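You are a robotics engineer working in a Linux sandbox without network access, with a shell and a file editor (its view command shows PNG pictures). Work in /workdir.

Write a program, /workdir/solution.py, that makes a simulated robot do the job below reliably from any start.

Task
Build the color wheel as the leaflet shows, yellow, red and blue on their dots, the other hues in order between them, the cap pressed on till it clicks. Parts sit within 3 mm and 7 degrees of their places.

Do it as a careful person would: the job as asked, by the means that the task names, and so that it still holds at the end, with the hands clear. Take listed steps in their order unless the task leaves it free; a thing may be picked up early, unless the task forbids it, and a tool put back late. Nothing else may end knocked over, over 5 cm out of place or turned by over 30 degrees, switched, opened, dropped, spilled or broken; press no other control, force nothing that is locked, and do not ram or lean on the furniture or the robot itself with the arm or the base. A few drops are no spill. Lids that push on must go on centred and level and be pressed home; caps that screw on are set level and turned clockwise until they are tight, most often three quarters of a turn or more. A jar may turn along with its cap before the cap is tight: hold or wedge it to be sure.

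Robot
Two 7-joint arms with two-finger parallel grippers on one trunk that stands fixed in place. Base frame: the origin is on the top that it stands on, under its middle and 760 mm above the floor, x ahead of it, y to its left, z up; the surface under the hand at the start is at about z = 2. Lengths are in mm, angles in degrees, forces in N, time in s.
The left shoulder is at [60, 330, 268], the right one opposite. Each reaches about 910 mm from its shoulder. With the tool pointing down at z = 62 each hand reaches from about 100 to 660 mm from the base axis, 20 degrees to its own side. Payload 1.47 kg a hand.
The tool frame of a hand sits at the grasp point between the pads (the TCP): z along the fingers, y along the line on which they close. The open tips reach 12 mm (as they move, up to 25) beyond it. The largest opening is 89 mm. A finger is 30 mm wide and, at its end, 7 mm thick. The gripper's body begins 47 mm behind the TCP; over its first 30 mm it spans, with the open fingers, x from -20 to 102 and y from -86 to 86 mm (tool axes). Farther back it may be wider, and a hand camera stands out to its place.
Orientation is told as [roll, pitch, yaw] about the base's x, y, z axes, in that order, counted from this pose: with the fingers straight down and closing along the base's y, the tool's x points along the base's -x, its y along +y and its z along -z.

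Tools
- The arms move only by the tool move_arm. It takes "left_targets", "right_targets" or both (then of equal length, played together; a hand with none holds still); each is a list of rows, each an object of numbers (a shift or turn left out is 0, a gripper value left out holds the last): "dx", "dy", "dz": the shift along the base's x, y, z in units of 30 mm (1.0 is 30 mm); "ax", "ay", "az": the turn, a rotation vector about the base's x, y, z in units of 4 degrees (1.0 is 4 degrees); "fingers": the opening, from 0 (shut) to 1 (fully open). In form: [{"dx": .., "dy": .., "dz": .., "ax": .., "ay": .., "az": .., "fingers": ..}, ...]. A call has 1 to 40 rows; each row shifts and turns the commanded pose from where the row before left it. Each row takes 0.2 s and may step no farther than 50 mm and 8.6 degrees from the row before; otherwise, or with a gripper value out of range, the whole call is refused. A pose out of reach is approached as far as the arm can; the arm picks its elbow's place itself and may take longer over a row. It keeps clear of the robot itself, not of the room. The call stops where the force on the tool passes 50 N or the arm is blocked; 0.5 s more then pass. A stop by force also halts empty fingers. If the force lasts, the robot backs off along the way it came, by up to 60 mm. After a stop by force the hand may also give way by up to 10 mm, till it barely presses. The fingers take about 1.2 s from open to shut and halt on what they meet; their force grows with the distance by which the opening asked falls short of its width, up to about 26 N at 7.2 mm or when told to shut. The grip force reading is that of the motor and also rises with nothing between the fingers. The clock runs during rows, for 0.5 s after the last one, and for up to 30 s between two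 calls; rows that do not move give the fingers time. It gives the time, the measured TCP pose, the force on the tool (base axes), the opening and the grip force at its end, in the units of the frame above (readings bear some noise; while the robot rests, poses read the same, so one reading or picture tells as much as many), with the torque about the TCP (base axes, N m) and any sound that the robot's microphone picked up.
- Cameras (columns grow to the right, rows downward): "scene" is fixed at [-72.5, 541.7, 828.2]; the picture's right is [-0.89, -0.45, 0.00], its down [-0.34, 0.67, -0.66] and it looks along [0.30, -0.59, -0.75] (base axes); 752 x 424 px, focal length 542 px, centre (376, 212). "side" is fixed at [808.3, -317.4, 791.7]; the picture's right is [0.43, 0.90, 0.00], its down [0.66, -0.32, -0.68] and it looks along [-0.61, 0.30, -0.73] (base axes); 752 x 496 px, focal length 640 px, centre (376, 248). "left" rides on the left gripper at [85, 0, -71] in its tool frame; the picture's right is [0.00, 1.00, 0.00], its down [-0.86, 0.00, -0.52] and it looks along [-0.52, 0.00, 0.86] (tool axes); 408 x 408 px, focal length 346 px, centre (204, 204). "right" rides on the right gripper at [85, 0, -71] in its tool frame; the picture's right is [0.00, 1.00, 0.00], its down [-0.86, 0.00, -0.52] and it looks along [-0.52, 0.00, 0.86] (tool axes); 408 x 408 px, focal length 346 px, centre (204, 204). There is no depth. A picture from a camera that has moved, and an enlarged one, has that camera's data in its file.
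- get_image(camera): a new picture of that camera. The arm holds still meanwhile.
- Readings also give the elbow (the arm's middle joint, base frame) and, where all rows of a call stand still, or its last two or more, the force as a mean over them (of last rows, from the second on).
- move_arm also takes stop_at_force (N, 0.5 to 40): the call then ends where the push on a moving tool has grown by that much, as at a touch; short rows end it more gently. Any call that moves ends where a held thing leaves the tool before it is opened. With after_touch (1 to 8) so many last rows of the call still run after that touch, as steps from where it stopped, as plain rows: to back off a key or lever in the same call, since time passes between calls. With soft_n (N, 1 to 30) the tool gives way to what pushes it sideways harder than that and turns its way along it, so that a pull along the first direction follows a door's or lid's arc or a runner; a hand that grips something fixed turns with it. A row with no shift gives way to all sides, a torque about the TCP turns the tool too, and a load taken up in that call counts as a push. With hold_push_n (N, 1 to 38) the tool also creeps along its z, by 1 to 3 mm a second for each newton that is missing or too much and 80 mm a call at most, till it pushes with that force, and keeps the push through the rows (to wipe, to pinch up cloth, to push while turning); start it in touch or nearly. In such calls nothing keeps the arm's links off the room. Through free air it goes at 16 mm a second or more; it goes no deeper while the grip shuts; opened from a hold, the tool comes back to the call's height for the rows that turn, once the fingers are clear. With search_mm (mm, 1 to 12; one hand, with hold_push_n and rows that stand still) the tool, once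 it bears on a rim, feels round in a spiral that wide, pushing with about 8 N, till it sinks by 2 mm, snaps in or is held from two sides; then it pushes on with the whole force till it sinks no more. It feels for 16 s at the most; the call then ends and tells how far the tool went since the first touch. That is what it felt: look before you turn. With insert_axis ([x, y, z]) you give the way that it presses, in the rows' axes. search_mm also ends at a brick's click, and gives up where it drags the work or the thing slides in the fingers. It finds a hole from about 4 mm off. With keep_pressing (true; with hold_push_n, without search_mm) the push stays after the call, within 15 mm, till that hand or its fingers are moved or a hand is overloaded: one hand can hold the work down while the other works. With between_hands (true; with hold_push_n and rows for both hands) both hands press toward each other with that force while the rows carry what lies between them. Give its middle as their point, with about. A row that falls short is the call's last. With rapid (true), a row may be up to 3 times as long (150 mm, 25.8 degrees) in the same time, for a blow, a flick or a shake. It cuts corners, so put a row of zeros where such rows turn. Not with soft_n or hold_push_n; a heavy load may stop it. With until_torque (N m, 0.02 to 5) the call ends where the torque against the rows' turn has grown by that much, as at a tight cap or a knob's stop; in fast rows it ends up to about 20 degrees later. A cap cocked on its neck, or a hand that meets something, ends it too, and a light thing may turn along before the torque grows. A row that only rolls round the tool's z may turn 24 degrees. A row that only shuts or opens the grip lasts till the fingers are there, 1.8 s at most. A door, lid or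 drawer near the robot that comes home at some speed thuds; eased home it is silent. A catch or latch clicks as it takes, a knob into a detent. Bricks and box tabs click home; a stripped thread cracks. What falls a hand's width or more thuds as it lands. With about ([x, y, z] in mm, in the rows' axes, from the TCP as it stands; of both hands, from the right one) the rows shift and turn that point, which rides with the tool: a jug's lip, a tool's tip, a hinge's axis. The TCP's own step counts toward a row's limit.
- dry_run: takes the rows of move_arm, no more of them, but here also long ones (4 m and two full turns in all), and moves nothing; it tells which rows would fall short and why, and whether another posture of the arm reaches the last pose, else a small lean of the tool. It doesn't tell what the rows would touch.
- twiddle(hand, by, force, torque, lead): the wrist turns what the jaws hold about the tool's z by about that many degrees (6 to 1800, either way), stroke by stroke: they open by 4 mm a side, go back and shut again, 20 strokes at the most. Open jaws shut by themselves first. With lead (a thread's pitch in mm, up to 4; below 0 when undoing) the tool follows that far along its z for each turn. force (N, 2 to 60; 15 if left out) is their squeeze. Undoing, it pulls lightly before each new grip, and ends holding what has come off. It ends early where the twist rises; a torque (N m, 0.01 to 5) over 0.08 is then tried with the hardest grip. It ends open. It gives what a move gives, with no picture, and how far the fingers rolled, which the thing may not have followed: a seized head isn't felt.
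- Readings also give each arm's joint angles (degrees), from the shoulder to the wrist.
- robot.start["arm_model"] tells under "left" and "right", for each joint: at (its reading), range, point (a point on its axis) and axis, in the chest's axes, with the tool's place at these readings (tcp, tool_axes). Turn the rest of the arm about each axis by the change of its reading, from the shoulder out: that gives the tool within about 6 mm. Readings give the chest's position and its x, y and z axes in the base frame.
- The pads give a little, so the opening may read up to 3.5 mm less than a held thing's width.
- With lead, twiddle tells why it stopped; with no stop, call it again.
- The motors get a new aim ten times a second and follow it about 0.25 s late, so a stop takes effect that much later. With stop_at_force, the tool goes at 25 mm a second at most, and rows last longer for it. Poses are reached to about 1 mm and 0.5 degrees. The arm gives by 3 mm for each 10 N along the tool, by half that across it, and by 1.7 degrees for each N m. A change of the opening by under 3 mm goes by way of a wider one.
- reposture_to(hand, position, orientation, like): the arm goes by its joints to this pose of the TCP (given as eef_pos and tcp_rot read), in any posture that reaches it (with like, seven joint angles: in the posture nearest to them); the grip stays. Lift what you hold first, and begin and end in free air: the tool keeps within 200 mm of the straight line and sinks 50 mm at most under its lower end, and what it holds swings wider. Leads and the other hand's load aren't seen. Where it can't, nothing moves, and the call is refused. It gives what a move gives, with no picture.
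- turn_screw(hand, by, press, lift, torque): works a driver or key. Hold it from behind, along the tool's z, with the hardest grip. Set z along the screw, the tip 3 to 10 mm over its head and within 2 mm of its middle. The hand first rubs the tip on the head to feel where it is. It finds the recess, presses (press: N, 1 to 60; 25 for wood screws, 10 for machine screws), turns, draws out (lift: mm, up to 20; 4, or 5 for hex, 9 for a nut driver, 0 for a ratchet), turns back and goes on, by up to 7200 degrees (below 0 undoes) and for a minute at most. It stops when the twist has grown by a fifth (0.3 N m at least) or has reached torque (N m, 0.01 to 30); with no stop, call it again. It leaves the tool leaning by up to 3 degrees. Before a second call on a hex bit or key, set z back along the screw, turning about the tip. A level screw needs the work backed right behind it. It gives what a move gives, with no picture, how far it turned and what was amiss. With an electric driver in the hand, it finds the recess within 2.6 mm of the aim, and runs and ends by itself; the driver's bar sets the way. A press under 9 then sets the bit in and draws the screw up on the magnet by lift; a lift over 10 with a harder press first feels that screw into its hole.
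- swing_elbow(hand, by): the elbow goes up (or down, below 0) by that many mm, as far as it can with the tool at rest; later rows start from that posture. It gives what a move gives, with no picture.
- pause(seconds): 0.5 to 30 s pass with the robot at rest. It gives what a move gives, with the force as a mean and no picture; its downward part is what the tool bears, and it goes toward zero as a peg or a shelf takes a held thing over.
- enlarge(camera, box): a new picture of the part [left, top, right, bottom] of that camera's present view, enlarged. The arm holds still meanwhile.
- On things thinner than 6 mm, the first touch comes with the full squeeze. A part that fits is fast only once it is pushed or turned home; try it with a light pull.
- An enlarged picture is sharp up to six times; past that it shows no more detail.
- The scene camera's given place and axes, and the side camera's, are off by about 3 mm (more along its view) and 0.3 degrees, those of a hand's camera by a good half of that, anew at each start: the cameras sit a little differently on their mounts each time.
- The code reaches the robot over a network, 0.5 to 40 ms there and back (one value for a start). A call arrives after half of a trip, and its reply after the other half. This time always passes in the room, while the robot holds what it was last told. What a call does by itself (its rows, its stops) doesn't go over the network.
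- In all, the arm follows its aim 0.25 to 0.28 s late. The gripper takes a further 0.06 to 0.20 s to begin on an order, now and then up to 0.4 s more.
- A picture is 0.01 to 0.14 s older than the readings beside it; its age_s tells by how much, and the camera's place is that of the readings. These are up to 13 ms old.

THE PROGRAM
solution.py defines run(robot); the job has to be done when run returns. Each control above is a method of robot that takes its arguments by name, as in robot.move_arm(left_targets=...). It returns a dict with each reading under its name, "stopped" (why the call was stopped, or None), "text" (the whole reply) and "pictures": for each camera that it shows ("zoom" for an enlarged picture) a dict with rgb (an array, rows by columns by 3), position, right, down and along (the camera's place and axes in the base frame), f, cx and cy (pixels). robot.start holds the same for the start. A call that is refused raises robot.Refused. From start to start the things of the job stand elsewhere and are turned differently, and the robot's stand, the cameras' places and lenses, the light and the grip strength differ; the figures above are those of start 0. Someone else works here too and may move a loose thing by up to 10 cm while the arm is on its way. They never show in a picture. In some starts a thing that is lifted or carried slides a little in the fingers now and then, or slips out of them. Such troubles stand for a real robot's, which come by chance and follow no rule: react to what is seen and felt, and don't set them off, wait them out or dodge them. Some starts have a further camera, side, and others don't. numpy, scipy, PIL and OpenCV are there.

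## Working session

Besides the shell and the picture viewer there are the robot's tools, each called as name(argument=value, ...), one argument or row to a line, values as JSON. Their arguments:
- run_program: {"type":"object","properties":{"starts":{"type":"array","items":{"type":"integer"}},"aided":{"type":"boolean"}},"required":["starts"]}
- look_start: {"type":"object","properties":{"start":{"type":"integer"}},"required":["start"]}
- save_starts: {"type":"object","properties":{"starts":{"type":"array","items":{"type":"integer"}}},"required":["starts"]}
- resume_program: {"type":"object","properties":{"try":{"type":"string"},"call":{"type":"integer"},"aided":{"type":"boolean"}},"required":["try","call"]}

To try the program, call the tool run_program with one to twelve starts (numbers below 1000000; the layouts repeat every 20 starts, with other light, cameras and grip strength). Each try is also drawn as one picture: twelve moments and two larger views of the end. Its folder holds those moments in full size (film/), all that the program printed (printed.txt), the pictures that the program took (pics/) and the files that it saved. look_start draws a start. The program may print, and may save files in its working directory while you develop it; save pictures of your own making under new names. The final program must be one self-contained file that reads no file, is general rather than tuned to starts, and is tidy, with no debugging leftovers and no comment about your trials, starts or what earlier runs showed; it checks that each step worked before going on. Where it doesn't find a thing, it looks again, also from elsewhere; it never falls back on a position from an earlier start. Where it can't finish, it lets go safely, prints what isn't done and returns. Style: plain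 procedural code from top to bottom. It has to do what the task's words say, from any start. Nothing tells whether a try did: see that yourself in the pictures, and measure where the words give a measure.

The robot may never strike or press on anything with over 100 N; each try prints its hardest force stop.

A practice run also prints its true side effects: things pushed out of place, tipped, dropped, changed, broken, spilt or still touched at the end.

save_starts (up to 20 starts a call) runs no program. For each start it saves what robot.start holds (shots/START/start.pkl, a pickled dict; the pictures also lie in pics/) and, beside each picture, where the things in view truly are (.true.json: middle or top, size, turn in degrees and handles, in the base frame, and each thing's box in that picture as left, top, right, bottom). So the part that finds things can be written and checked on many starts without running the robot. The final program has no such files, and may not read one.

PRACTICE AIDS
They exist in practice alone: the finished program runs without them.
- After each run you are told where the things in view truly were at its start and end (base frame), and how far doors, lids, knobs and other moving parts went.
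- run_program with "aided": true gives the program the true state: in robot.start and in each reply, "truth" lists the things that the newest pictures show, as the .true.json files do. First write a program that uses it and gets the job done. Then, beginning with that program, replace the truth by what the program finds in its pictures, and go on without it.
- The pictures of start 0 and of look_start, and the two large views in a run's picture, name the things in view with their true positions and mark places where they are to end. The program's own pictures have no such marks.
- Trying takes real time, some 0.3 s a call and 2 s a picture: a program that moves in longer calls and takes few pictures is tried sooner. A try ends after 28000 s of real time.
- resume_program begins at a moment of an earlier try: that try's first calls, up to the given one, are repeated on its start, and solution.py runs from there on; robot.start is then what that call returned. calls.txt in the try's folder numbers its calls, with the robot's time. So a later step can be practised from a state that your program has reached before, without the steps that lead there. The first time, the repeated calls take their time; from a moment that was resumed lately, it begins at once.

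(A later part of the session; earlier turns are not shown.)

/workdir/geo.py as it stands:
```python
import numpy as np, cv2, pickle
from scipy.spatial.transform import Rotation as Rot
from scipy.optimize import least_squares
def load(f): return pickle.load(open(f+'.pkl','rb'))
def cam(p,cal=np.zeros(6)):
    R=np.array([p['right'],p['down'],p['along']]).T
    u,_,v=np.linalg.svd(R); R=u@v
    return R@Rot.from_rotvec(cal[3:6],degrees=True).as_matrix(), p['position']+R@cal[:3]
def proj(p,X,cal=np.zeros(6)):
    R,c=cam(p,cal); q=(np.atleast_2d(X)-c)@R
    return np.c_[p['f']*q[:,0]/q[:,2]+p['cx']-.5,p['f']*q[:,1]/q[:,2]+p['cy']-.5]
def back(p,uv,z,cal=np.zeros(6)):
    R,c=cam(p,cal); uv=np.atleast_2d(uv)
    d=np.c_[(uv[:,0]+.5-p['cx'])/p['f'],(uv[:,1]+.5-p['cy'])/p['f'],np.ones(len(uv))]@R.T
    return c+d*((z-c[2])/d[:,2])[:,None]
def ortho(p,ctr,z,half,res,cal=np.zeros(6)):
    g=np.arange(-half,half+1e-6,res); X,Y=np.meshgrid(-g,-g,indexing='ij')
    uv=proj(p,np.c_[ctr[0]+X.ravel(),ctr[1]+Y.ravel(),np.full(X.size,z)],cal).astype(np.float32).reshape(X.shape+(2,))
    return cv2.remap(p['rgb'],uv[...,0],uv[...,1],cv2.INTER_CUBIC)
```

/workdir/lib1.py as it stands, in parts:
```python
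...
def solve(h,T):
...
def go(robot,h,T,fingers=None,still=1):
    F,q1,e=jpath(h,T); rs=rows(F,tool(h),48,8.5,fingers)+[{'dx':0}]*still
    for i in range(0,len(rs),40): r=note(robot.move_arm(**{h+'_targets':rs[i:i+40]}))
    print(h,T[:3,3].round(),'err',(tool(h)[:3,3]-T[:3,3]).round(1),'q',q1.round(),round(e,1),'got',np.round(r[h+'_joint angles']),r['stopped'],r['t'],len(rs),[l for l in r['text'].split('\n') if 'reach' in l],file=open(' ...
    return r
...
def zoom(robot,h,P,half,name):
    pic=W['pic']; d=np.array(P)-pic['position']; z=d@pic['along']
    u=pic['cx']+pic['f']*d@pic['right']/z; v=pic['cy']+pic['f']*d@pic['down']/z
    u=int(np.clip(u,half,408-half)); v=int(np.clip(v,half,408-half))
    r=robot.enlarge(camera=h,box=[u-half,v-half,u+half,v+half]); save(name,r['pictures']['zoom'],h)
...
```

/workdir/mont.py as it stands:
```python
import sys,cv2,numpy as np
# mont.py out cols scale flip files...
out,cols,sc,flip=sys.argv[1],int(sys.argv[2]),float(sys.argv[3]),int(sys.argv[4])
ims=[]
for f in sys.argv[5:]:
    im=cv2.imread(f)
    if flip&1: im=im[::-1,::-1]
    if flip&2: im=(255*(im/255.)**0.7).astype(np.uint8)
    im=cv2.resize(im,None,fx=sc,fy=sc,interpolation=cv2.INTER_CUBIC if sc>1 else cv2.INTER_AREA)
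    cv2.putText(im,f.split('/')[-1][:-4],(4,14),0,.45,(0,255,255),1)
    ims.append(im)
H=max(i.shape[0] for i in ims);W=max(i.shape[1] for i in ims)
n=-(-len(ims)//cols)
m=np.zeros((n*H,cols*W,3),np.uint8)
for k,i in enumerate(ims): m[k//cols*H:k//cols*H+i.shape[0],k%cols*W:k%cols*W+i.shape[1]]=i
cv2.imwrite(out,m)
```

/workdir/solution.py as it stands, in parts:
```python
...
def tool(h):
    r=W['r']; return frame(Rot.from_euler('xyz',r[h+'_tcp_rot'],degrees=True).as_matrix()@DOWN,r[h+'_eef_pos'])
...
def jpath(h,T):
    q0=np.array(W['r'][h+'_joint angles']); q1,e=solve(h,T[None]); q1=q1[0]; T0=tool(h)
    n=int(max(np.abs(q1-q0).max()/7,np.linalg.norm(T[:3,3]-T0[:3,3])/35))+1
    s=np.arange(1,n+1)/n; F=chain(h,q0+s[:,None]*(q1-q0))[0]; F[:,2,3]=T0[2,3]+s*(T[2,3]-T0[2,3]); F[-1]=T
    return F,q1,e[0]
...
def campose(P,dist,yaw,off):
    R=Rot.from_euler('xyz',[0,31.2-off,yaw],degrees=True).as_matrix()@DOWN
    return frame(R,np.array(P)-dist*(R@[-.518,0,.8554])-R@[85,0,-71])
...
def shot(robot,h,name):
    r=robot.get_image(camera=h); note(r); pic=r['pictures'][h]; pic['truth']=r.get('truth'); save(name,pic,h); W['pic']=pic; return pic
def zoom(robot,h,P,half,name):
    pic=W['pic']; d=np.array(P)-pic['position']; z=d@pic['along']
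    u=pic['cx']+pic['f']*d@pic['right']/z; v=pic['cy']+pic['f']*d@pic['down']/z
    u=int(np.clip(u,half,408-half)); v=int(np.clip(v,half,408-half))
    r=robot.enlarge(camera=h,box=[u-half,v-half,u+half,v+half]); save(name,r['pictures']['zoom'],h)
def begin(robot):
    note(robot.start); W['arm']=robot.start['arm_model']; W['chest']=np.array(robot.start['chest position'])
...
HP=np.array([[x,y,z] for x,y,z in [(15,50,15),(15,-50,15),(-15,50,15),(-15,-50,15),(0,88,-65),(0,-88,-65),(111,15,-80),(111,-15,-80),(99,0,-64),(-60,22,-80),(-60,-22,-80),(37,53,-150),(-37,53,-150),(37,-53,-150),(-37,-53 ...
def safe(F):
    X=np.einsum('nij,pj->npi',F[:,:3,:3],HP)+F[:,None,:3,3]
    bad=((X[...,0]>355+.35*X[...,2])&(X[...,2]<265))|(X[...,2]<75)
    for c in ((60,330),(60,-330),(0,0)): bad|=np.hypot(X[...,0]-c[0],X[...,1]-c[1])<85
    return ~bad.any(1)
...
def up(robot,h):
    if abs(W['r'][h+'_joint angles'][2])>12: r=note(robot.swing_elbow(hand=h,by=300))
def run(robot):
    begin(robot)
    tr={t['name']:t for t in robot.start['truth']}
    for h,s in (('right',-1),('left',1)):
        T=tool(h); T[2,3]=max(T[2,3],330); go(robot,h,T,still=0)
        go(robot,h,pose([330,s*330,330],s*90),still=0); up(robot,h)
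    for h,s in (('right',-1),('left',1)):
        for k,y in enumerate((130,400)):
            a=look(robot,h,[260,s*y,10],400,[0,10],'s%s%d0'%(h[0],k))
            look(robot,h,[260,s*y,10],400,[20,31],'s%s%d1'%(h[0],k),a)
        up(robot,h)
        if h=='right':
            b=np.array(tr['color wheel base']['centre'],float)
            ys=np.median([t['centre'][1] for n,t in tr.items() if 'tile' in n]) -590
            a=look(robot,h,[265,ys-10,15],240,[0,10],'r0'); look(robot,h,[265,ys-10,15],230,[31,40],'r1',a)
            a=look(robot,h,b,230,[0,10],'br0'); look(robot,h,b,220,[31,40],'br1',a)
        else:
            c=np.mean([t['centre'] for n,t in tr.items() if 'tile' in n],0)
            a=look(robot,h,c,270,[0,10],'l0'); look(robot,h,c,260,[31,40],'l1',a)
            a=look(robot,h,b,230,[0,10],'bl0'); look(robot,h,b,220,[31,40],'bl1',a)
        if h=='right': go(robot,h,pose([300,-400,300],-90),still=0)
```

View /workdir/v/a.png

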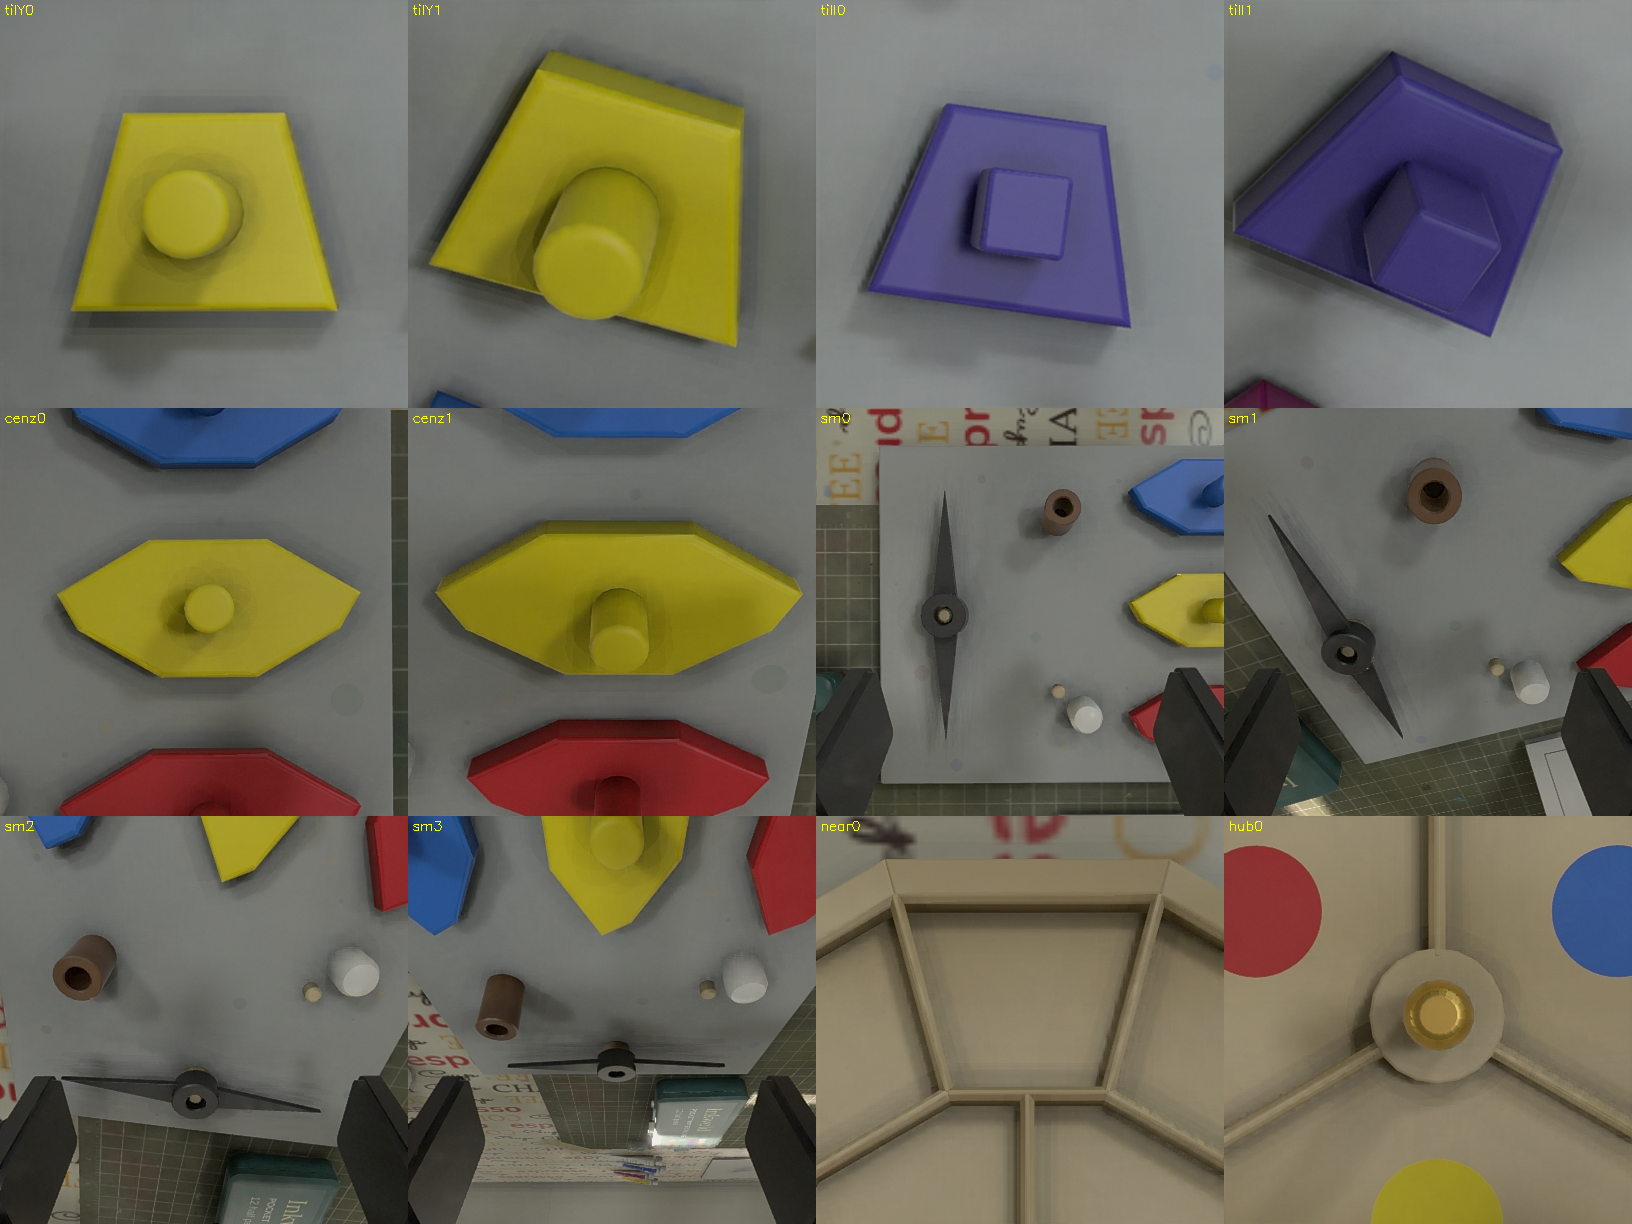

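```bash
mkdir -p /workdir/src; cd /workdir; cat > src/p0_head.py <<'E'
"""Builds the color wheel: center pieces, twelve tiles, collar, pointer and cap.

Every part is located by fitting its shape to hand-camera pictures, measured again in the fingers over its
place, lowered by touch and checked once it is let go. Lengths are in mm, angles in degrees, forces in N.
"""
import itertools

import cv2
import numpy as np
from scipy.spatial import ConvexHull
from scipy.spatial.transform import Rotation


# ---------------------------------------------------------------- frames

def frame(axes=np.eye(3), origin=(0, 0, 0)):
    pose = np.eye(4)
    pose[:3, :3], pose[:3, 3] = axes, origin
    return pose


def shift(x=0, y=0, z=0):
    return frame(origin=(x, y, z))


def turn(x=0, y=0, z=0):
    return frame(Rotation.from_rotvec([x, y, z], degrees=True).as_matrix())


def inverse(pose):
    return np.linalg.inv(pose)


def place(pose, points):
    """Points given in a frame (or in a stack of frames), as seen from outside it."""
    return np.asarray(points, float) @ np.swapaxes(pose[..., :3, :3], -1, -2) + pose[..., None, :3, 3]


def twist(pose):
    """The shift and the rotation vector of a pose."""
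    return np.r_[pose[:3, 3], Rotation.from_matrix(pose[:3, :3]).as_rotvec(degrees=True)]


def untwist(six):
    return shift(*six[:3]) @ turn(*six[3:])


def tilt(pose):
    return np.degrees(np.arccos(np.clip(pose[..., 2, 2], -1, 1)))


def unit(vectors):
    return vectors / (np.linalg.norm(vectors, axis=-1, keepdims=True) + 1e-12)


E
cat > src/p1_shapes.py <<'E'
# ---------------------------------------------------------------- shapes of the kit

def circle(radius, sides=24, phase=0.0):
    angle = np.radians(phase + np.arange(sides) * 360 / sides)
    return radius * np.c_[np.cos(angle), np.sin(angle)]


def mirrored(half):
    """A counterclockwise outline from its half at positive y."""
    return np.array(half + [(x, -y) for x, y in half[::-1] if y], float)


def solid(outline, *levels):
    """The corners of a convex solid: an outline at several heights, each drawn in by some mm."""
    side = unit(np.roll(outline, -1, 0) - outline)
    inward = np.c_[-side[:, 1], side[:, 0]]
    before = np.roll(inward, 1, 0)
    mitre = (inward + before) / (1 + (inward * before).sum(1, keepdims=True))
    return np.concatenate([np.c_[outline + inset * mitre, np.full(len(outline), z)] for z, inset in levels])


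def box(xs, ys, zs):
    return np.array(list(itertools.product(xs, ys, zs)), float)


def faces(corners):
    return np.unique(ConvexHull(corners).equations.round(4), axis=0)


def edge_samples(start, end, normal_a, normal_b, spacing):
    """Rows of: point, piece of edge, and the normals of the two faces that meet there."""
    count = max(1, round(np.linalg.norm(end - start) / spacing))
    piece = (end - start) / count
    return [np.r_[start + (i + .5) * piece, piece, normal_a, normal_b] for i in range(count)]


def shape(solids, marks=(), spacing=2.0):
    """A thing made of convex solids; marks are circles (x, y, z, radius, facing) drawn on it."""
    rows, sharp = [], []
    for corners in solids:
        hull = ConvexHull(corners)
        for i, j in zip(np.repeat(np.arange(len(hull.simplices)), 3), hull.neighbors.ravel()):
            a, b = hull.equations[i, :3], hull.equations[j, :3]
            if i < j and a @ b < .9995:
                start, end = corners[np.intersect1d(hull.simplices[i], hull.simplices[j])]
                samples = edge_samples(start, end, a, b, spacing)
                rows += samples
                sharp += [a @ b < .5] * len(samples)
    for x, y, z, radius, facing in marks:
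        rim = np.c_[circle(radius) + (x, y), np.full(24, z)]
        for start, end in zip(rim, np.roll(rim, 1, 0)):
            rows += edge_samples(start, end, (0, 0, facing), (0, 0, facing), 99)
            sharp.append(True)
    corners = np.concatenate(solids)
    return {'edges': np.array(rows).reshape(-1, 4, 3), 'sharp': np.array(sharp), 'solids': solids,
            'faces': [faces(s) for s in solids], 'corners': corners[ConvexHull(corners).vertices]}


E
cat > src/p2_vision.py <<'E'
# ---------------------------------------------------------------- fitting shapes to pictures

MOUNT = {'left': np.eye(4), 'right': np.eye(4)}


def make_view(picture, hand, tool, width):
    """A hand camera's picture, with the fingers that hide part of it."""
    u, _, v = np.linalg.svd(np.array([picture['right'], picture['down'], picture['along']], float).T)
    fingers = [box((-16.5, 16.5), (s * (width / 2 - .3), s * (width / 2 + 9)), (-20, fingertip(width) + 1))
               for s in (-1, 1)]
    fingers += [box((-15, 15), (s * width / 2, s * (width / 2 + out)), (-60, end))
                for s in (-1, 1) for out, end in ((15, fingertip(width) - 10), (52, fingertip(width) - 36))]
    return {'rgb': cv2.GaussianBlur(picture['rgb'].astype(np.float32) / 255, (0, 0), .7), 'hand': hand,
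            'camera': frame(u @ v, picture['position']), 'f': picture['f'],
            'centre': np.array([picture['cx'], picture['cy']]) - .5,
            'fingers': [moved_faces(tool, faces(f)) for f in fingers]}


def fingertip(width):
    """How far the tips reach beyond the tool's point at this opening."""
    return np.interp(width, (0, 30, 50, 70, 89), (25, 25, 23, 19, 12))


def moved_faces(pose, planes):
    normals = planes[:, :3] @ pose[:3, :3].T
    return np.c_[normals, planes[:, 3] - normals @ pose[:3, 3]]


def camera(view):
    return view['camera'] @ MOUNT[view['hand']]


def project(view, points):
    """Pixels and depths of points."""
    local = place(inverse(camera(view)), points)
    depth = np.maximum(local[..., 2], 1e-3)
    return view['centre'] + view['f'] * local[..., :2] / depth[..., None], depth


def rays(view, pixels):
    flat = (np.asarray(pixels, float) - view['centre']) / view['f']
    return np.concatenate([flat, np.ones(flat.shape[:-1] + (1,))], -1) @ camera(view)[:3, :3].T


def in_picture(view, pixels, margin=0):
    return ((pixels >= margin) & (pixels <= np.array(view['rgb'].shape[1::-1]) - 1 - margin)).all(-1)


def pick(image, pixels):
    """The image's values at a two-dimensional array of pixels."""
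    return cv2.remap(image, pixels.astype(np.float32), None, cv2.INTER_LINEAR, borderMode=cv2.BORDER_REPLICATE)


def crosses(starts, steps, solids):
    """Which of the segments pass through one of the solids, given by their faces."""
    hit = np.zeros(len(starts), bool)
    for planes in solids:
        height, rate = starts @ planes[:, :3].T + planes[:, 3], steps @ planes[:, :3].T
        at = -height / np.where(rate == 0, 1e-12, rate)
        hit |= np.where(rate < 0, at, 0).max(1, initial=0) < np.where(rate >= 0, at, 1).min(1, initial=1)
    return hit


def likeness(paint, rgb):
    """From 0 to 1: how well colors match a paint (hue, its spread, least and most saturation)."""
    hue, spread, least, most = paint
    hsv = cv2.cvtColor(rgb, cv2.COLOR_RGB2HSV)
    off = np.abs((hsv[..., 0] - hue + 180) % 360 - 180)
    return (np.clip(2 - 1.5 * off / spread, 0, 1) * np.clip((hsv[..., 1] - least) / .1 + .5, 0, 1)
            * np.clip((most - hsv[..., 1]) / .1 + .5, 0, 1))


def visible_edges(view, form, pose, others=()):
    """The edge samples that a view shows: points, pieces of edge, outward directions, and which are outline."""
    point, piece, a, b = form['edges'].transpose(1, 0, 2)
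    eye = camera(view)[:3, 3]
    back = place(inverse(pose), [eye]) - point
    front_a, front_b = (a * back).sum(1) > 0, (b * back).sum(1) > 0
    contour = front_a != front_b
    keep = contour | (front_a & front_b & form['sharp'])
    keep &= in_picture(view, project(view, place(pose, point))[0], 4)
    point, piece, back, contour = point[keep], piece[keep], back[keep], contour[keep]
    outward = unit(np.cross(piece, back))
    outward *= np.where((outward * (a + b)[keep]).sum(1) < 0, -1, 1)[:, None]
    beside = point + .3 * outward * contour[:, None] + .3 * unit(back)
    world = place(pose, point)
    keep = ~crosses(beside, back, form['faces']) & ~crosses(world, eye - world, view['fingers'] + list(others))
    outline = contour & ~crosses(beside, -back, form['faces'])
    return world[keep], piece[keep] @ pose[:3, :3].T, outward[keep] @ pose[:3, :3].T, outline[keep]


def match_edges(view, form, pose, paint, reach, others=()):
    """Looks across each visible edge, up to reach mm, for the nearest clear step in color.

    Gives the points, their outward directions, the mm that they are off, the step's strength from 0 to 1,
    the length of edge that each stands for, and the size of a pixel there."""
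    point, piece, outward, outline = visible_edges(view, form, pose, others)
    if len(point) == 0:
        return None
    pixel, depth = project(view, point)
    grain = depth / view['f']
    span = np.maximum(reach, 2 * grain)
    steps = np.linspace(-1.5, 1.5, 37)
    across = project(view, point + outward)[0] - pixel
    line = pixel[:, None] + (span[:, None] * steps)[..., None] * across[:, None]
    lag = (np.maximum(grain, span / 12)[:, None] * across)[:, None]
    inner, outer = pick(view['rgb'], line - lag), pick(view['rgb'], line + lag)
    change = outer - inner
    change -= .55 * change.mean(2, keepdims=True)
    step = np.linalg.norm(change, axis=2) / ((inner + outer).mean(2) + .08)
    gate = np.ones_like(step)
    if paint:
        fits = likeness(paint, pick(view['rgb'], line - 2 * lag))
        gate = np.where(outline[:, None], fits * (1.05 - likeness(paint, pick(view['rgb'], line + 2 * lag))), .5 * fits)
    peak = (step >= np.roll(step, 1, 1)) & (step > np.roll(step, -1, 1)) & (np.abs(steps) < 1.4)
    strength = gate * step / (step + .03) * peak
    best, rows = (strength * np.sqrt(step) * np.exp(-steps ** 2)).argmax(1), np.arange(len(point))
    left, middle, right = step[rows, best - 1], step[rows, best], step[rows, (best + 1) % 37]
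    off = span * (steps[best] + np.clip((left - right) / (2 * (left + right - 2 * middle) - 1e-9), -1, 1) / 12)
    length = np.linalg.norm(np.cross(piece, unit(camera(view)[:3, 3] - point)), axis=1) * np.where(outline, 1, .5)
    return point, outward, off, strength[rows, best], length, grain


def edge_weights(match, reach):
    _, _, off, strength, length, grain = match
    noise = np.hypot(.15, .4 * grain)
    return strength * length / 6 / noise ** 2 / (1 + (off / np.maximum(reach / 2, 1.5 * noise)) ** 2) ** 2


def fit(views, form, pose, paint, play, reaches=(4, 3, 2, 1.5, 1, .7, .7), others=(), axes=None):
    """Moves a shape till its edges meet those in the views. play: how far it may be off, along and about the axes.

    Gives the pose and the share of its visible edges that the views bear out."""
    axes = pose if axes is None else axes
    stiffness, moved, local = np.diag(1 / np.array(play, float) ** 2), np.zeros(6), inverse(axes) @ pose
    share = 0
    for reach in reaches:
        normal, pull, found, total = stiffness.copy(), -stiffness @ moved, 0, 1e-9
        for view in views:
            match = match_edges(view, form, pose, paint, reach, others)
            if match:
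                point, outward, off, strength, length, grain = match
                arm = point - place(axes, [moved[:3]])
                slope = np.c_[outward @ axes[:3, :3], np.radians(np.cross(arm, outward)) @ axes[:3, :3]]
                weighted = slope.T * edge_weights(match, reach)
                normal, pull = normal + weighted @ slope, pull + weighted @ off
                found += (length * np.minimum(1, 1.5 * strength) * np.exp(-(off / np.hypot(.6, grain)) ** 2)).sum()
                total += length.sum()
        step = np.linalg.solve(normal, pull)
        moved = twist(shift(*(moved[:3] + step[:3])) @ turn(*step[3:]) @ turn(*moved[3:]))
        pose, share = axes @ untwist(moved) @ local, found / total
    return pose, share


E
cat > dev.py <<'E'
import pickle,glob,time,sys,os
_src=''.join(open(f).read() for f in sorted(glob.glob('/workdir/src/p*.py')))
exec(compile(_src,'solution','exec'))
np.set_printoptions(suppress=True,linewidth=200,precision=2)
def lv(f,hand=None):
    p=pickle.load(open(f+'.pkl','rb')); v=make_view(p,p.get('hand',hand),p['tool'],p['width']); v['p']=p; v['name']=f; return v
def draw(view,items,zoom=1,crop=None,others=()):
    im=np.ascontiguousarray((255*np.clip(view['rgb'],0,1)**.7).astype(np.uint8)[:,:,::-1]); o=np.zeros(2)
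    if crop is not None:
        c,d=project(view,[crop[0]]); h=max(8,int(crop[1]*view['f']/d[0])); o=c[0].round()-h; zoom=crop[2]/(2*h)
        im=cv2.warpAffine(im,np.array([[zoom,0,(-o[0]+.5)*zoom-.5],[0,zoom,(-o[1]+.5)*zoom-.5]]),(crop[2],crop[2]),flags=cv2.INTER_CUBIC)
    elif zoom!=1: im=cv2.resize(im,None,fx=zoom,fy=zoom,interpolation=cv2.INTER_CUBIC)
    for form,pose in items:
        P,_,_,ol=visible_edges(view,form,pose,others)
        for u,k in zip(project(view,P)[0],ol): cv2.circle(im,tuple((((u-o+.5)*zoom-.5)*8).round().astype(int)),7,(255,255,255) if k else (255,255,0),-1,cv2.LINE_AA,3)
    return im
def tile_up(ims,cols,out='/workdir/v/a.png'):
    H=max(i.shape[0] for i in ims);W_=max(i.shape[1] for i in ims); m=np.zeros((-(-len(ims)//cols)*H,cols*W_,3),np.uint8)
    for k,i in enumerate(ims): m[k//cols*H:k//cols*H+i.shape[0],k%cols*W_:k%cols*W_+i.shape[1]]=i
    cv2.imwrite(out,m)
def label(im,s): cv2.putText(im,str(s),(3,13),0,.42,(0,255,255),1); return im
def true_pose(t): return shift(t['centre'][0],t['centre'][1],t['centre'][2]-t['size'][2]/2)@turn(z=t['yaw']+90)
E
python - <<'E'
from dev import *
p=pickle.load(open('runs/004_start3/tilY0.pkl','rb')); print(p.keys(),p['f'],p.get('hand'))
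print(np.load('v/cal3r.npy'))
import json
for t in json.load(open(glob.glob('shots/3/pics/*scene.true.json')[0])): print(t['name'],t['centre'],t['yaw'])
for f in sorted(glob.glob('runs/004_start3/*.pkl')):
    p=pickle.load(open(f,'rb')); print(f.split('/')[-1][:-4],p.get('hand','-')[0],int(p['f']),end='; ')
E
```

```text
dict_keys(['position', 'right', 'down', 'along', 'f', 'cx', 'cy', 'age_s', 'rgb', 'tcp', 'rot', 'width']) 1174.8 None
[-0.77  1.   -0.59  0.04 -0.02  0.08]Traceback (most recent call last):
  File "<stdin>", line 5, in <module>
TypeError: string indices must be integers, not 'str'
```

```bash
cd /workdir; sed -i "s#p=pickle.load(open(f+'.pkl','rb')); v=make_view#p=pickle.load(open(f+'.pkl','rb'))\n    if 'tool' not in p: p['tool']=frame(Rotation.from_euler('xyz',p['rot'],degrees=True).as_matrix()@np.diag([-1.,1,-1]),p['tcp'])\n    v=make_view#" dev.py; grep -n "til\|cen\|sm" runs/004_start3/solution.py | tail -12; python - <<'E'
from dev import *
import json
j=json.load(open(glob.glob('shots/3/pics/*scene.true.json')[0])); print(type(j), list(j)[:5])
for t in pickle.load(open('runs/009_start3/l0.pkl','rb'))['truth']: print(t['name'],t['centre'],t['yaw'],end='; ')
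E
```

```text
18:def go(robot,h,p,rpy,still=2,**k):
20:    rs=rows(p0,Ra,p,Rot.from_euler('xyz',rpy,degrees=True),fingers=k.pop('fingers',None))+[{'dx':0}]*still
46:    r=go(robot,'right',[267,60,200],[0,0,0],still=0)
62:        aim(robot,'right',[265,-163,15],d,pi,ya); shot(robot,'right','cen%d'%i); zoom(robot,'right',[265,-163,18],110,'cenz%d'%i)
64:        aim(robot,'right',[265,-260,15],d,pi,ya); shot(robot,'right','sm%d'%i)
67:        aim(robot,'left',[267,345,15],d,pi,ya); shot(robot,'left','til%d'%i); zoom(robot,'left',[267,315,20],60,'tilY%d'%i); zoom(robot,'left',[267,370,20],60,'tilI%d'%i)
<class 'dict'> ['time_s', 'things']
color wheel base [267.0, 60.0, 35.0] -90.0; yellow tile [267.0, 315.0, 23.0] -90.0; amber tile [325.0, 260.0, 21.0] -98.0; orange tile [209.0, 370.0, 23.0] 90.0; vermilion tile [337.0, 445.0, 21.0] 172.0; red tile [163.0, 223.0, 17.0] -131.0; magenta tile [325.0, 370.0, 21.0] -105.0; violet tile [209.0, 425.0, 23.0] -90.0; indigo tile [267.0, 370.0, 21.0] -98.0; blue tile [325.0, 315.0, 23.0] 80.0; teal tile [202.0, 295.0, 21.0] 79.0; green tile [267.0, 260.0, 23.0] 90.0; lime tile [267.0, 456.0, 21.0] -138.0; yellow center piece [265.0, -163.0, 23.0] -90.0; red center piece [323.0, -163.0, 23.0] -90.0; blue center piece [207.0, -163.0, 23.0] -90.0; 
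```

```bash
cd /workdir; python - <<'E'
from dev import *
import geo
ims=[]
for s in (2,4,5,14,15,17,19,13):
    d=glob.glob('runs/00[789]_start%d'%s)[0]
    p=geo.load(d+'/r0'); tr=p['truth']; ys=np.median([t['centre'][1] for t in tr if 'tile' in t['name']])-590
    acc=[]
    for n in ('sr10',):
        im=geo.ortho(geo.load(d+'/'+n),(265,ys),10,170,.85)[:,:,::-1]
        ims.append(label(np.ascontiguousarray((255*(im/255.)**.7).astype(np.uint8)),f'{s} y={ys}'))
tile_up(ims,4)
E
```

```text
(no output)
```

View /workdir/v/a.png

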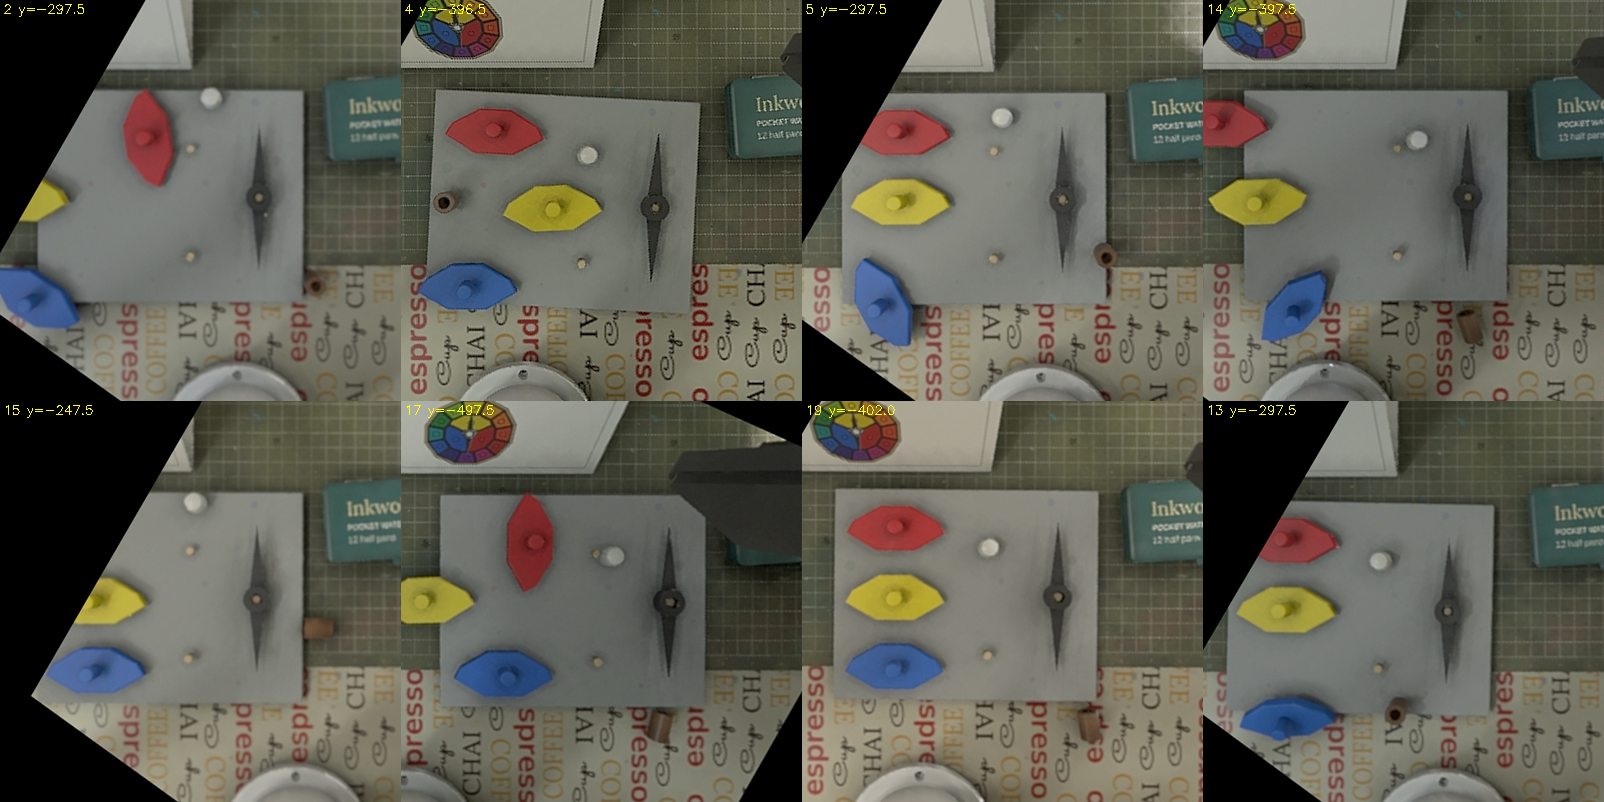

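```bash
cd /workdir
cat > calshape.py <<'E'
from dev import *
def calib(jobs,par,free,hand,iters=8,mount=True,reaches=(2,1.5,1,.7,.5,.4,.3,.3)):
    # jobs: [views, builder(par), pose, paint, play]
    for reach in reaches:
        n=6*len(jobs)+6+len(free); H=np.eye(n)*1e-3; g=np.zeros(n); res=[]
        H[-len(free)-6:-len(free),-len(free)-6:-len(free)]+=np.diag([1/4]*3+[1/.04]*3) if mount else np.eye(6)*1e8
        for k,(views,build,pose,paint,play) in enumerate(jobs):
            H[6*k:6*k+6,6*k:6*k+6]+=np.diag(1/np.array(play,float)**2)
            form=build(par); alts=[]
            for f in free:
                q=dict(par); q[f]+=.01; alts.append(build(q))
            for v in views:
                m=match_edges(v,form,pose,paint,reach)
                if not m: continue
                P,o,off,st,ln,gr=m; w=edge_weights(m,reach); J=np.zeros((len(P),n)); C=camera(v)
                J[:,6*k:6*k+6]=np.c_[o@pose[:3,:3],np.radians(np.cross(P-pose[:3,3],o))@pose[:3,:3]]
                J[:,6*len(jobs):6*len(jobs)+6]=-np.c_[o@C[:3,:3],np.radians(np.cross(P-C[:3,3],o))@C[:3,:3]]
                L=place(inverse(pose),P); from scipy.spatial import cKDTree
                for i,a in enumerate(alts):
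                    near=a['edges'][cKDTree(a['edges'][:,0]).query(L)[1],0]; d=(near-L)/.01; d[np.abs(d).max(1)>3]=0
                    J[:,6*len(jobs)+6+i]=((d@pose[:3,:3].T)*o).sum(1)
                H+=(J.T*w)@J; g+=(J.T*w)@off; res.append(np.sqrt((w*off**2).sum()/(w.sum()+1e-9)))
        s=np.linalg.solve(H,g)
        for k,j in enumerate(jobs): j[2]=j[2]@untwist(s[6*k:6*k+6])
        MOUNT[hand]=MOUNT[hand]@untwist(s[6*len(jobs):6*len(jobs)+6])
        for i,f in enumerate(free): par[f]+=float(np.clip(s[6*len(jobs)+6+i],-.6,.6))
    sd=np.sqrt(np.diag(np.linalg.inv(H)))[-len(free):]
    print('rms',np.round(res,2)); print({f:(round(par[f],2),round(float(d),2)) for f,d in zip(free,sd)},'mount',twist(MOUNT[hand]))
    for j in jobs: print(twist(j[2]))
E
cat > t6.py <<'E'
from calshape import *
d='runs/004_start3/'
def tl(p,sq):
    plate=solid(mirrored([(p['xo'],p['wo']),(-p['xi'],p['wi'])]),(0,p['cb']),(p['cb'],0),(p['t']-p['c'],0),(p['t'],p['c']))
    k=solid(mirrored([(p['s'],p['s']),(-p['s'],p['s'])]),(p['t']-1,0),(p['hs']-p['ck'],0),(p['hs'],p['ck'])) if sq else solid(circle(p['r']),(p['t']-1,0),(p['h']-p['ck'],0),(p['h'],p['ck']))
    return shape([plate,k])
par=dict(xo=15,xi=15,wo=20,wi=12,cb=.5,c=1,t=8,s=6,hs=22,r=6,h=25,ck=1)
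Y=[lv(d+'tilY%d'%i,'left') for i in range(4)]; I=[lv(d+'tilI%d'%i,'left') for i in range(4)]
jobs=[[Y,lambda p:tl(p,0),shift(267,315,10),(54,14,.4,1.1),(9,9,9,.1,.1,9)],[I,lambda p:tl(p,1),shift(267,370,10)@turn(z=-8),(246,14,.25,1.1),(9,9,9,.1,.1,9)]]
calib(jobs,par,['xo','xi','wo','wi','cb','c','t','s','hs','r','h'],'left',reaches=(3,2,2,1.5,1,.7,.5,.4,.3,.3))
ims=[draw(v,[(j[1](par),j[2])]) for j in jobs for v in j[0]]
MOUNT['right']=untwist(np.load('v/cal3r.npy'))
def ce(p):
    plate=solid(mirrored([(p['x0'],p['y0']),(p['x1'],p['y1']),(p['x2'],p['y2']),(p['x3'],p['y3'])]),(0,p['cb']),(p['cb'],0),(p['t']-p['c'],0),(p['t'],p['c']))
    return shape([plate,solid(circle(p['r']),(p['t']-1,0),(p['h']-1,0),(p['h'],1))])
pc=dict(par,x0=18.8,y0=13.2,x1=5.8,y1=36,x2=-4,y2=41.3,x3=-19,y3=16.3)
C=[lv(d+'cenz%d'%i,'right') for i in range(4)]
jobs=[[C,ce,shift(265,-163,10),(54,14,.4,1.1),(9,9,9,.1,.1,9)]]
calib(jobs,pc,['x0','y0','x1','y1','x2','y2','x3','y3','t','h','r'],'right',mount=False)
ims+=[draw(v,[(j[1](pc),j[2])]) for j in jobs for v in j[0]]
tile_up(ims,4)
print(pickle.load(open('shots/0/start.pkl','rb'))['arm_model']['left']['range'])
E
python t6.py
```

```text
rms [0.06 0.05 0.05 0.05 0.05 0.06 0.05 0.05]
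{'xo': (13.97, 0.19), 'xi': (14.71, 0.18), 'wo': (19.29, 0.19), 'wi': (11.63, 0.12), 'cb': (2.71, 5.72), 'c': (-0.15, 0.06), 't': (9.43, 5.72), 's': (5.58, 0.1), 'hs': (23.6, 5.73), 'r': (6.0, 0.12), 'h': (25.49, 5.73)} mount [-3.69  0.45  1.66  0.14  0.5   0.59]
[268.   312.92  10.65  -0.04  -0.06  -0.27]
[268.51 366.35  10.16  -0.06  -0.05  -8.31]
rms [0.08 0.06 0.09 0.09]
{'x0': (18.64, 0.16), 'y0': (13.25, 0.19), 'x1': (5.53, 0.24), 'y1': (36.01, 0.24), 'x2': (-4.32, 0.17), 'y2': (41.67, 0.12), 'x3': (-18.96, 0.15), 'y3': (16.26, 0.17), 't': (10.05, 0.19), 'h': (27.13, 0.27), 'r': (6.21, 0.11)} mount [-0.77  1.   -0.59  0.04 -0.02  0.08]
[ 264.65 -162.42    8.41    0.07   -0.07    0.07]
[[-175.0, 175.0], [-116.0, 118.0], [-175.0, 175.0], [-3.0, 181.0], [-175.0, 175.0], [-95.0, 178.0], [-175.0, 175.0]]
```

View /workdir/v/a.png

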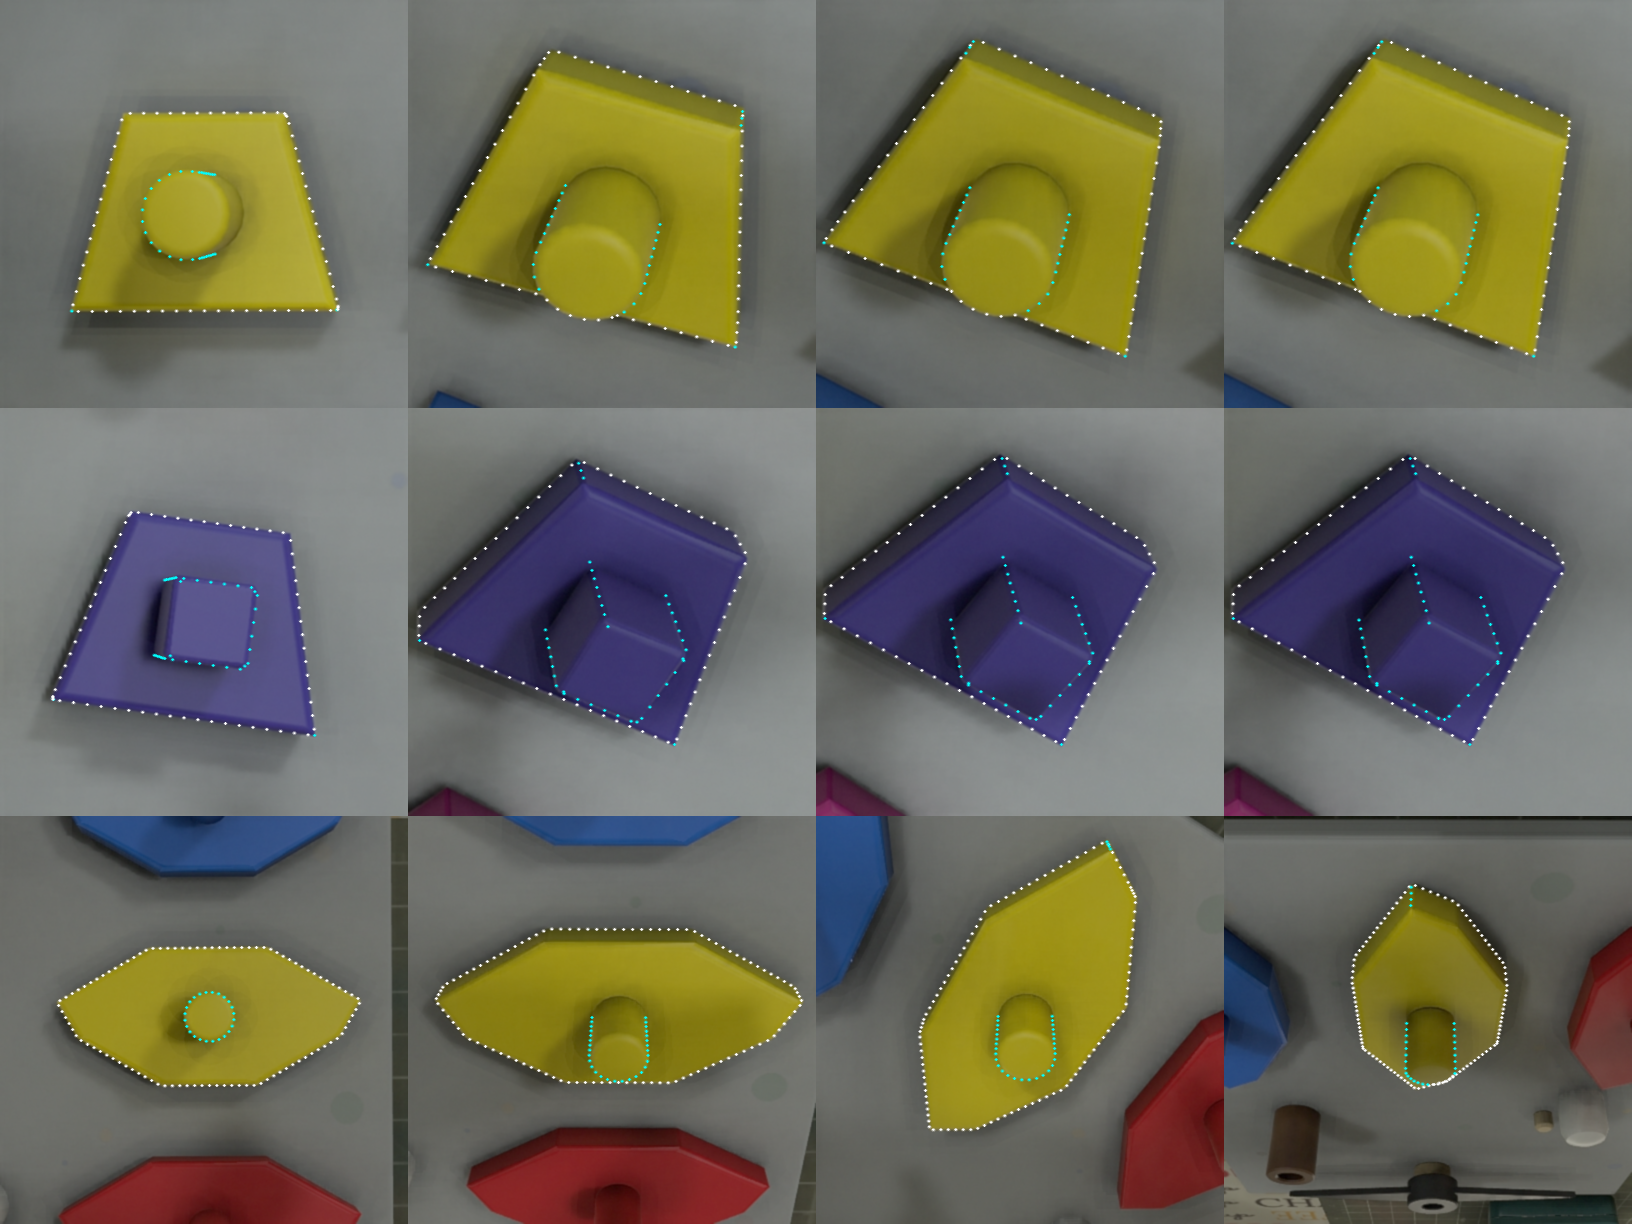

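```bash
cd /workdir; python - <<'E'
s=open('solution.py').read()
s=s[:s.index('def run(robot)')]+'''
def ring(robot,h,P,dist,name,half,n=5,offs=(0,31,45)):
    T=np.array([campose(P,dist,y,o) for y in range(0,360,15) for o in offs]); q,e=solve(h,T)
    X=np.einsum('nij,pj->npi',T[:,:3,:3],HP)+T[:,None,:3,3]
    ok=(e<1)&(np.abs(q[:,6])<140)&(q[:,3]<168)&(q[:,3]>50)&(q[:,5]>25)&(np.abs(q[:,4])<60)&(q[:,1]>-70)&safe(T)
    idx=np.nonzero(ok)[0]; al=T[:,:3,:3]@[-.518,0,.8554]; ft=np.c_[al*2,T[:,:3,1]*.5]
    ch=[idx[np.argmin(al[idx,2])]]
    for k in range(n-1): ch.append(idx[np.argmax(np.min(np.linalg.norm(ft[idx][:,None]-ft[ch][None],axis=2),1))])
    for k,i in enumerate(sorted(ch,key=lambda i:q[i,6])):
        if not safe(jpath(h,T[i])[0]).all():
            U=tool(h); U[2,3]=330; go(robot,h,U,still=0); U=T[i].copy(); U[2,3]=330; go(robot,h,U,still=0)
        go(robot,h,T[i],still=0); shot(robot,h,'%s%d'%(name,k))
        for nm,Q,hf in half: zoom(robot,h,Q,hf,'%s%d'%(nm,k))
def run(robot):
    begin(robot)
    for h,s in (('right',-1),('left',1)):
        T=tool(h); T[2,3]=max(T[2,3],330); go(robot,h,T,still=0)
        go(robot,h,pose([330,s*330,330],s*90),still=0); up(robot,h)
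    h='right'
    ring(robot,h,[267,60,25],240,'BR',[('PIN',[267,60,45],50)],6)
    ring(robot,h,[265,-163,18],220,'c',[('CEN',[265,-163,18],80)],5)
    ring(robot,h,[267,-270,18],220,'s',[('COL',[218,-243,22],34),('CAP',[318,-232,18],34),('HUB',[267,-298,20],40),('POI',[267,-298,20],110)],6,(0,31,50,65))
    go(robot,h,pose([300,-400,300],-90),still=0)
    h='left'
    ring(robot,h,[267,60,25],240,'BL',[],6)
    ring(robot,h,[300,280,18],220,'t',[('TY',[267,315,20],50),('TA',[325,260,20],50),('TG',[267,260,20],50)],6)
'''
open('solution.py','w').write(s)
E
```

```text
(no output)
```

run_program(
  starts=[3],
  aided=true,
)

```text
start 3: the program ran to its end; ended at 142 s after 126 calls; force stops 0; side effects: none; picture: runs/010_start3/film.png
truly, at the start (base frame, mm): color wheel base middle [267.0, 60.0, 35.0], turned -90.0 degrees; yellow tile middle [267.0, 315.0, 23.0], turned -90.0 degrees; amber tile middle [325.0, 260.0, 21.0], turned -98.0 degrees; orange tile middle [209.0, 370.0, 23.0], turned 90.0 degrees; vermilion tile middle [337.0, 445.0, 21.0], turned 172.0 degrees; red tile middle [163.0, 223.0, 17.0], turned -131.0 degrees; magenta tile middle [325.0, 370.0, 21.0], turned -105.0 degrees; violet tile middle [209.0, 425.0, 23.0], turned -90.0 degrees; indigo tile middle [267.0, 370.0, 21.0], turned -98.0 degrees; blue tile middle [325.0, 315.0, 23.0], turned 80.0 degrees; teal tile middle [202.0, 295.0, 21.0], turned 79.0 degrees; green tile middle [267.0, 260.0, 23.0], turned 90.0 degrees; lime tile middle [267.0, 456.0, 21.0], turned -138.0 degrees; yellow center piece middle [265.0, -163.0, 23.0], turned -90.0 degrees; red center piece middle [323.0, -163.0, 23.0], turned -90.0 degrees; blue center piece middle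 [207.0, -163.0, 23.0], turned -90.0 degrees
truly, at the end (base frame, mm): color wheel base middle [267.0, 60.0, 35.0], turned -90.0 degrees; yellow tile middle [267.0, 315.0, 23.0], turned -90.0 degrees; amber tile middle [325.0, 260.0, 21.0], turned -98.0 degrees; orange tile middle [209.0, 370.0, 23.0], turned 90.0 degrees; vermilion tile middle [337.0, 445.0, 21.0], turned 172.0 degrees; red tile middle [163.0, 223.0, 17.0], turned -131.0 degrees; magenta tile middle [325.0, 370.0, 21.0], turned -105.0 degrees; violet tile middle [209.0, 425.0, 23.0], turned -90.0 degrees; indigo tile middle [267.0, 370.0, 21.0], turned -98.0 degrees; blue tile middle [325.0, 315.0, 23.0], turned 80.0 degrees; teal tile middle [202.0, 295.0, 21.0], turned 79.0 degrees; green tile middle [267.0, 260.0, 23.0], turned 90.0 degrees; lime tile middle [267.0, 456.0, 21.0], turned -138.0 degrees; yellow center piece middle [265.0, -163.0, 23.0], turned -90.0 degrees; red center piece middle [323.0, -163.0, 23.0], turned -90.0 degrees; blue center piece middle [207.0, -163.0, 23.0], turned -90.0 degrees
```

```bash
cd /workdir; d=runs/010_start3; python mont.py v/a.png 6 .66 2 $d/COL?.png $d/CAP?.png $d/HUB?.png $d/POI?.png $d/PIN?.png
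```

```text
(no output)
```

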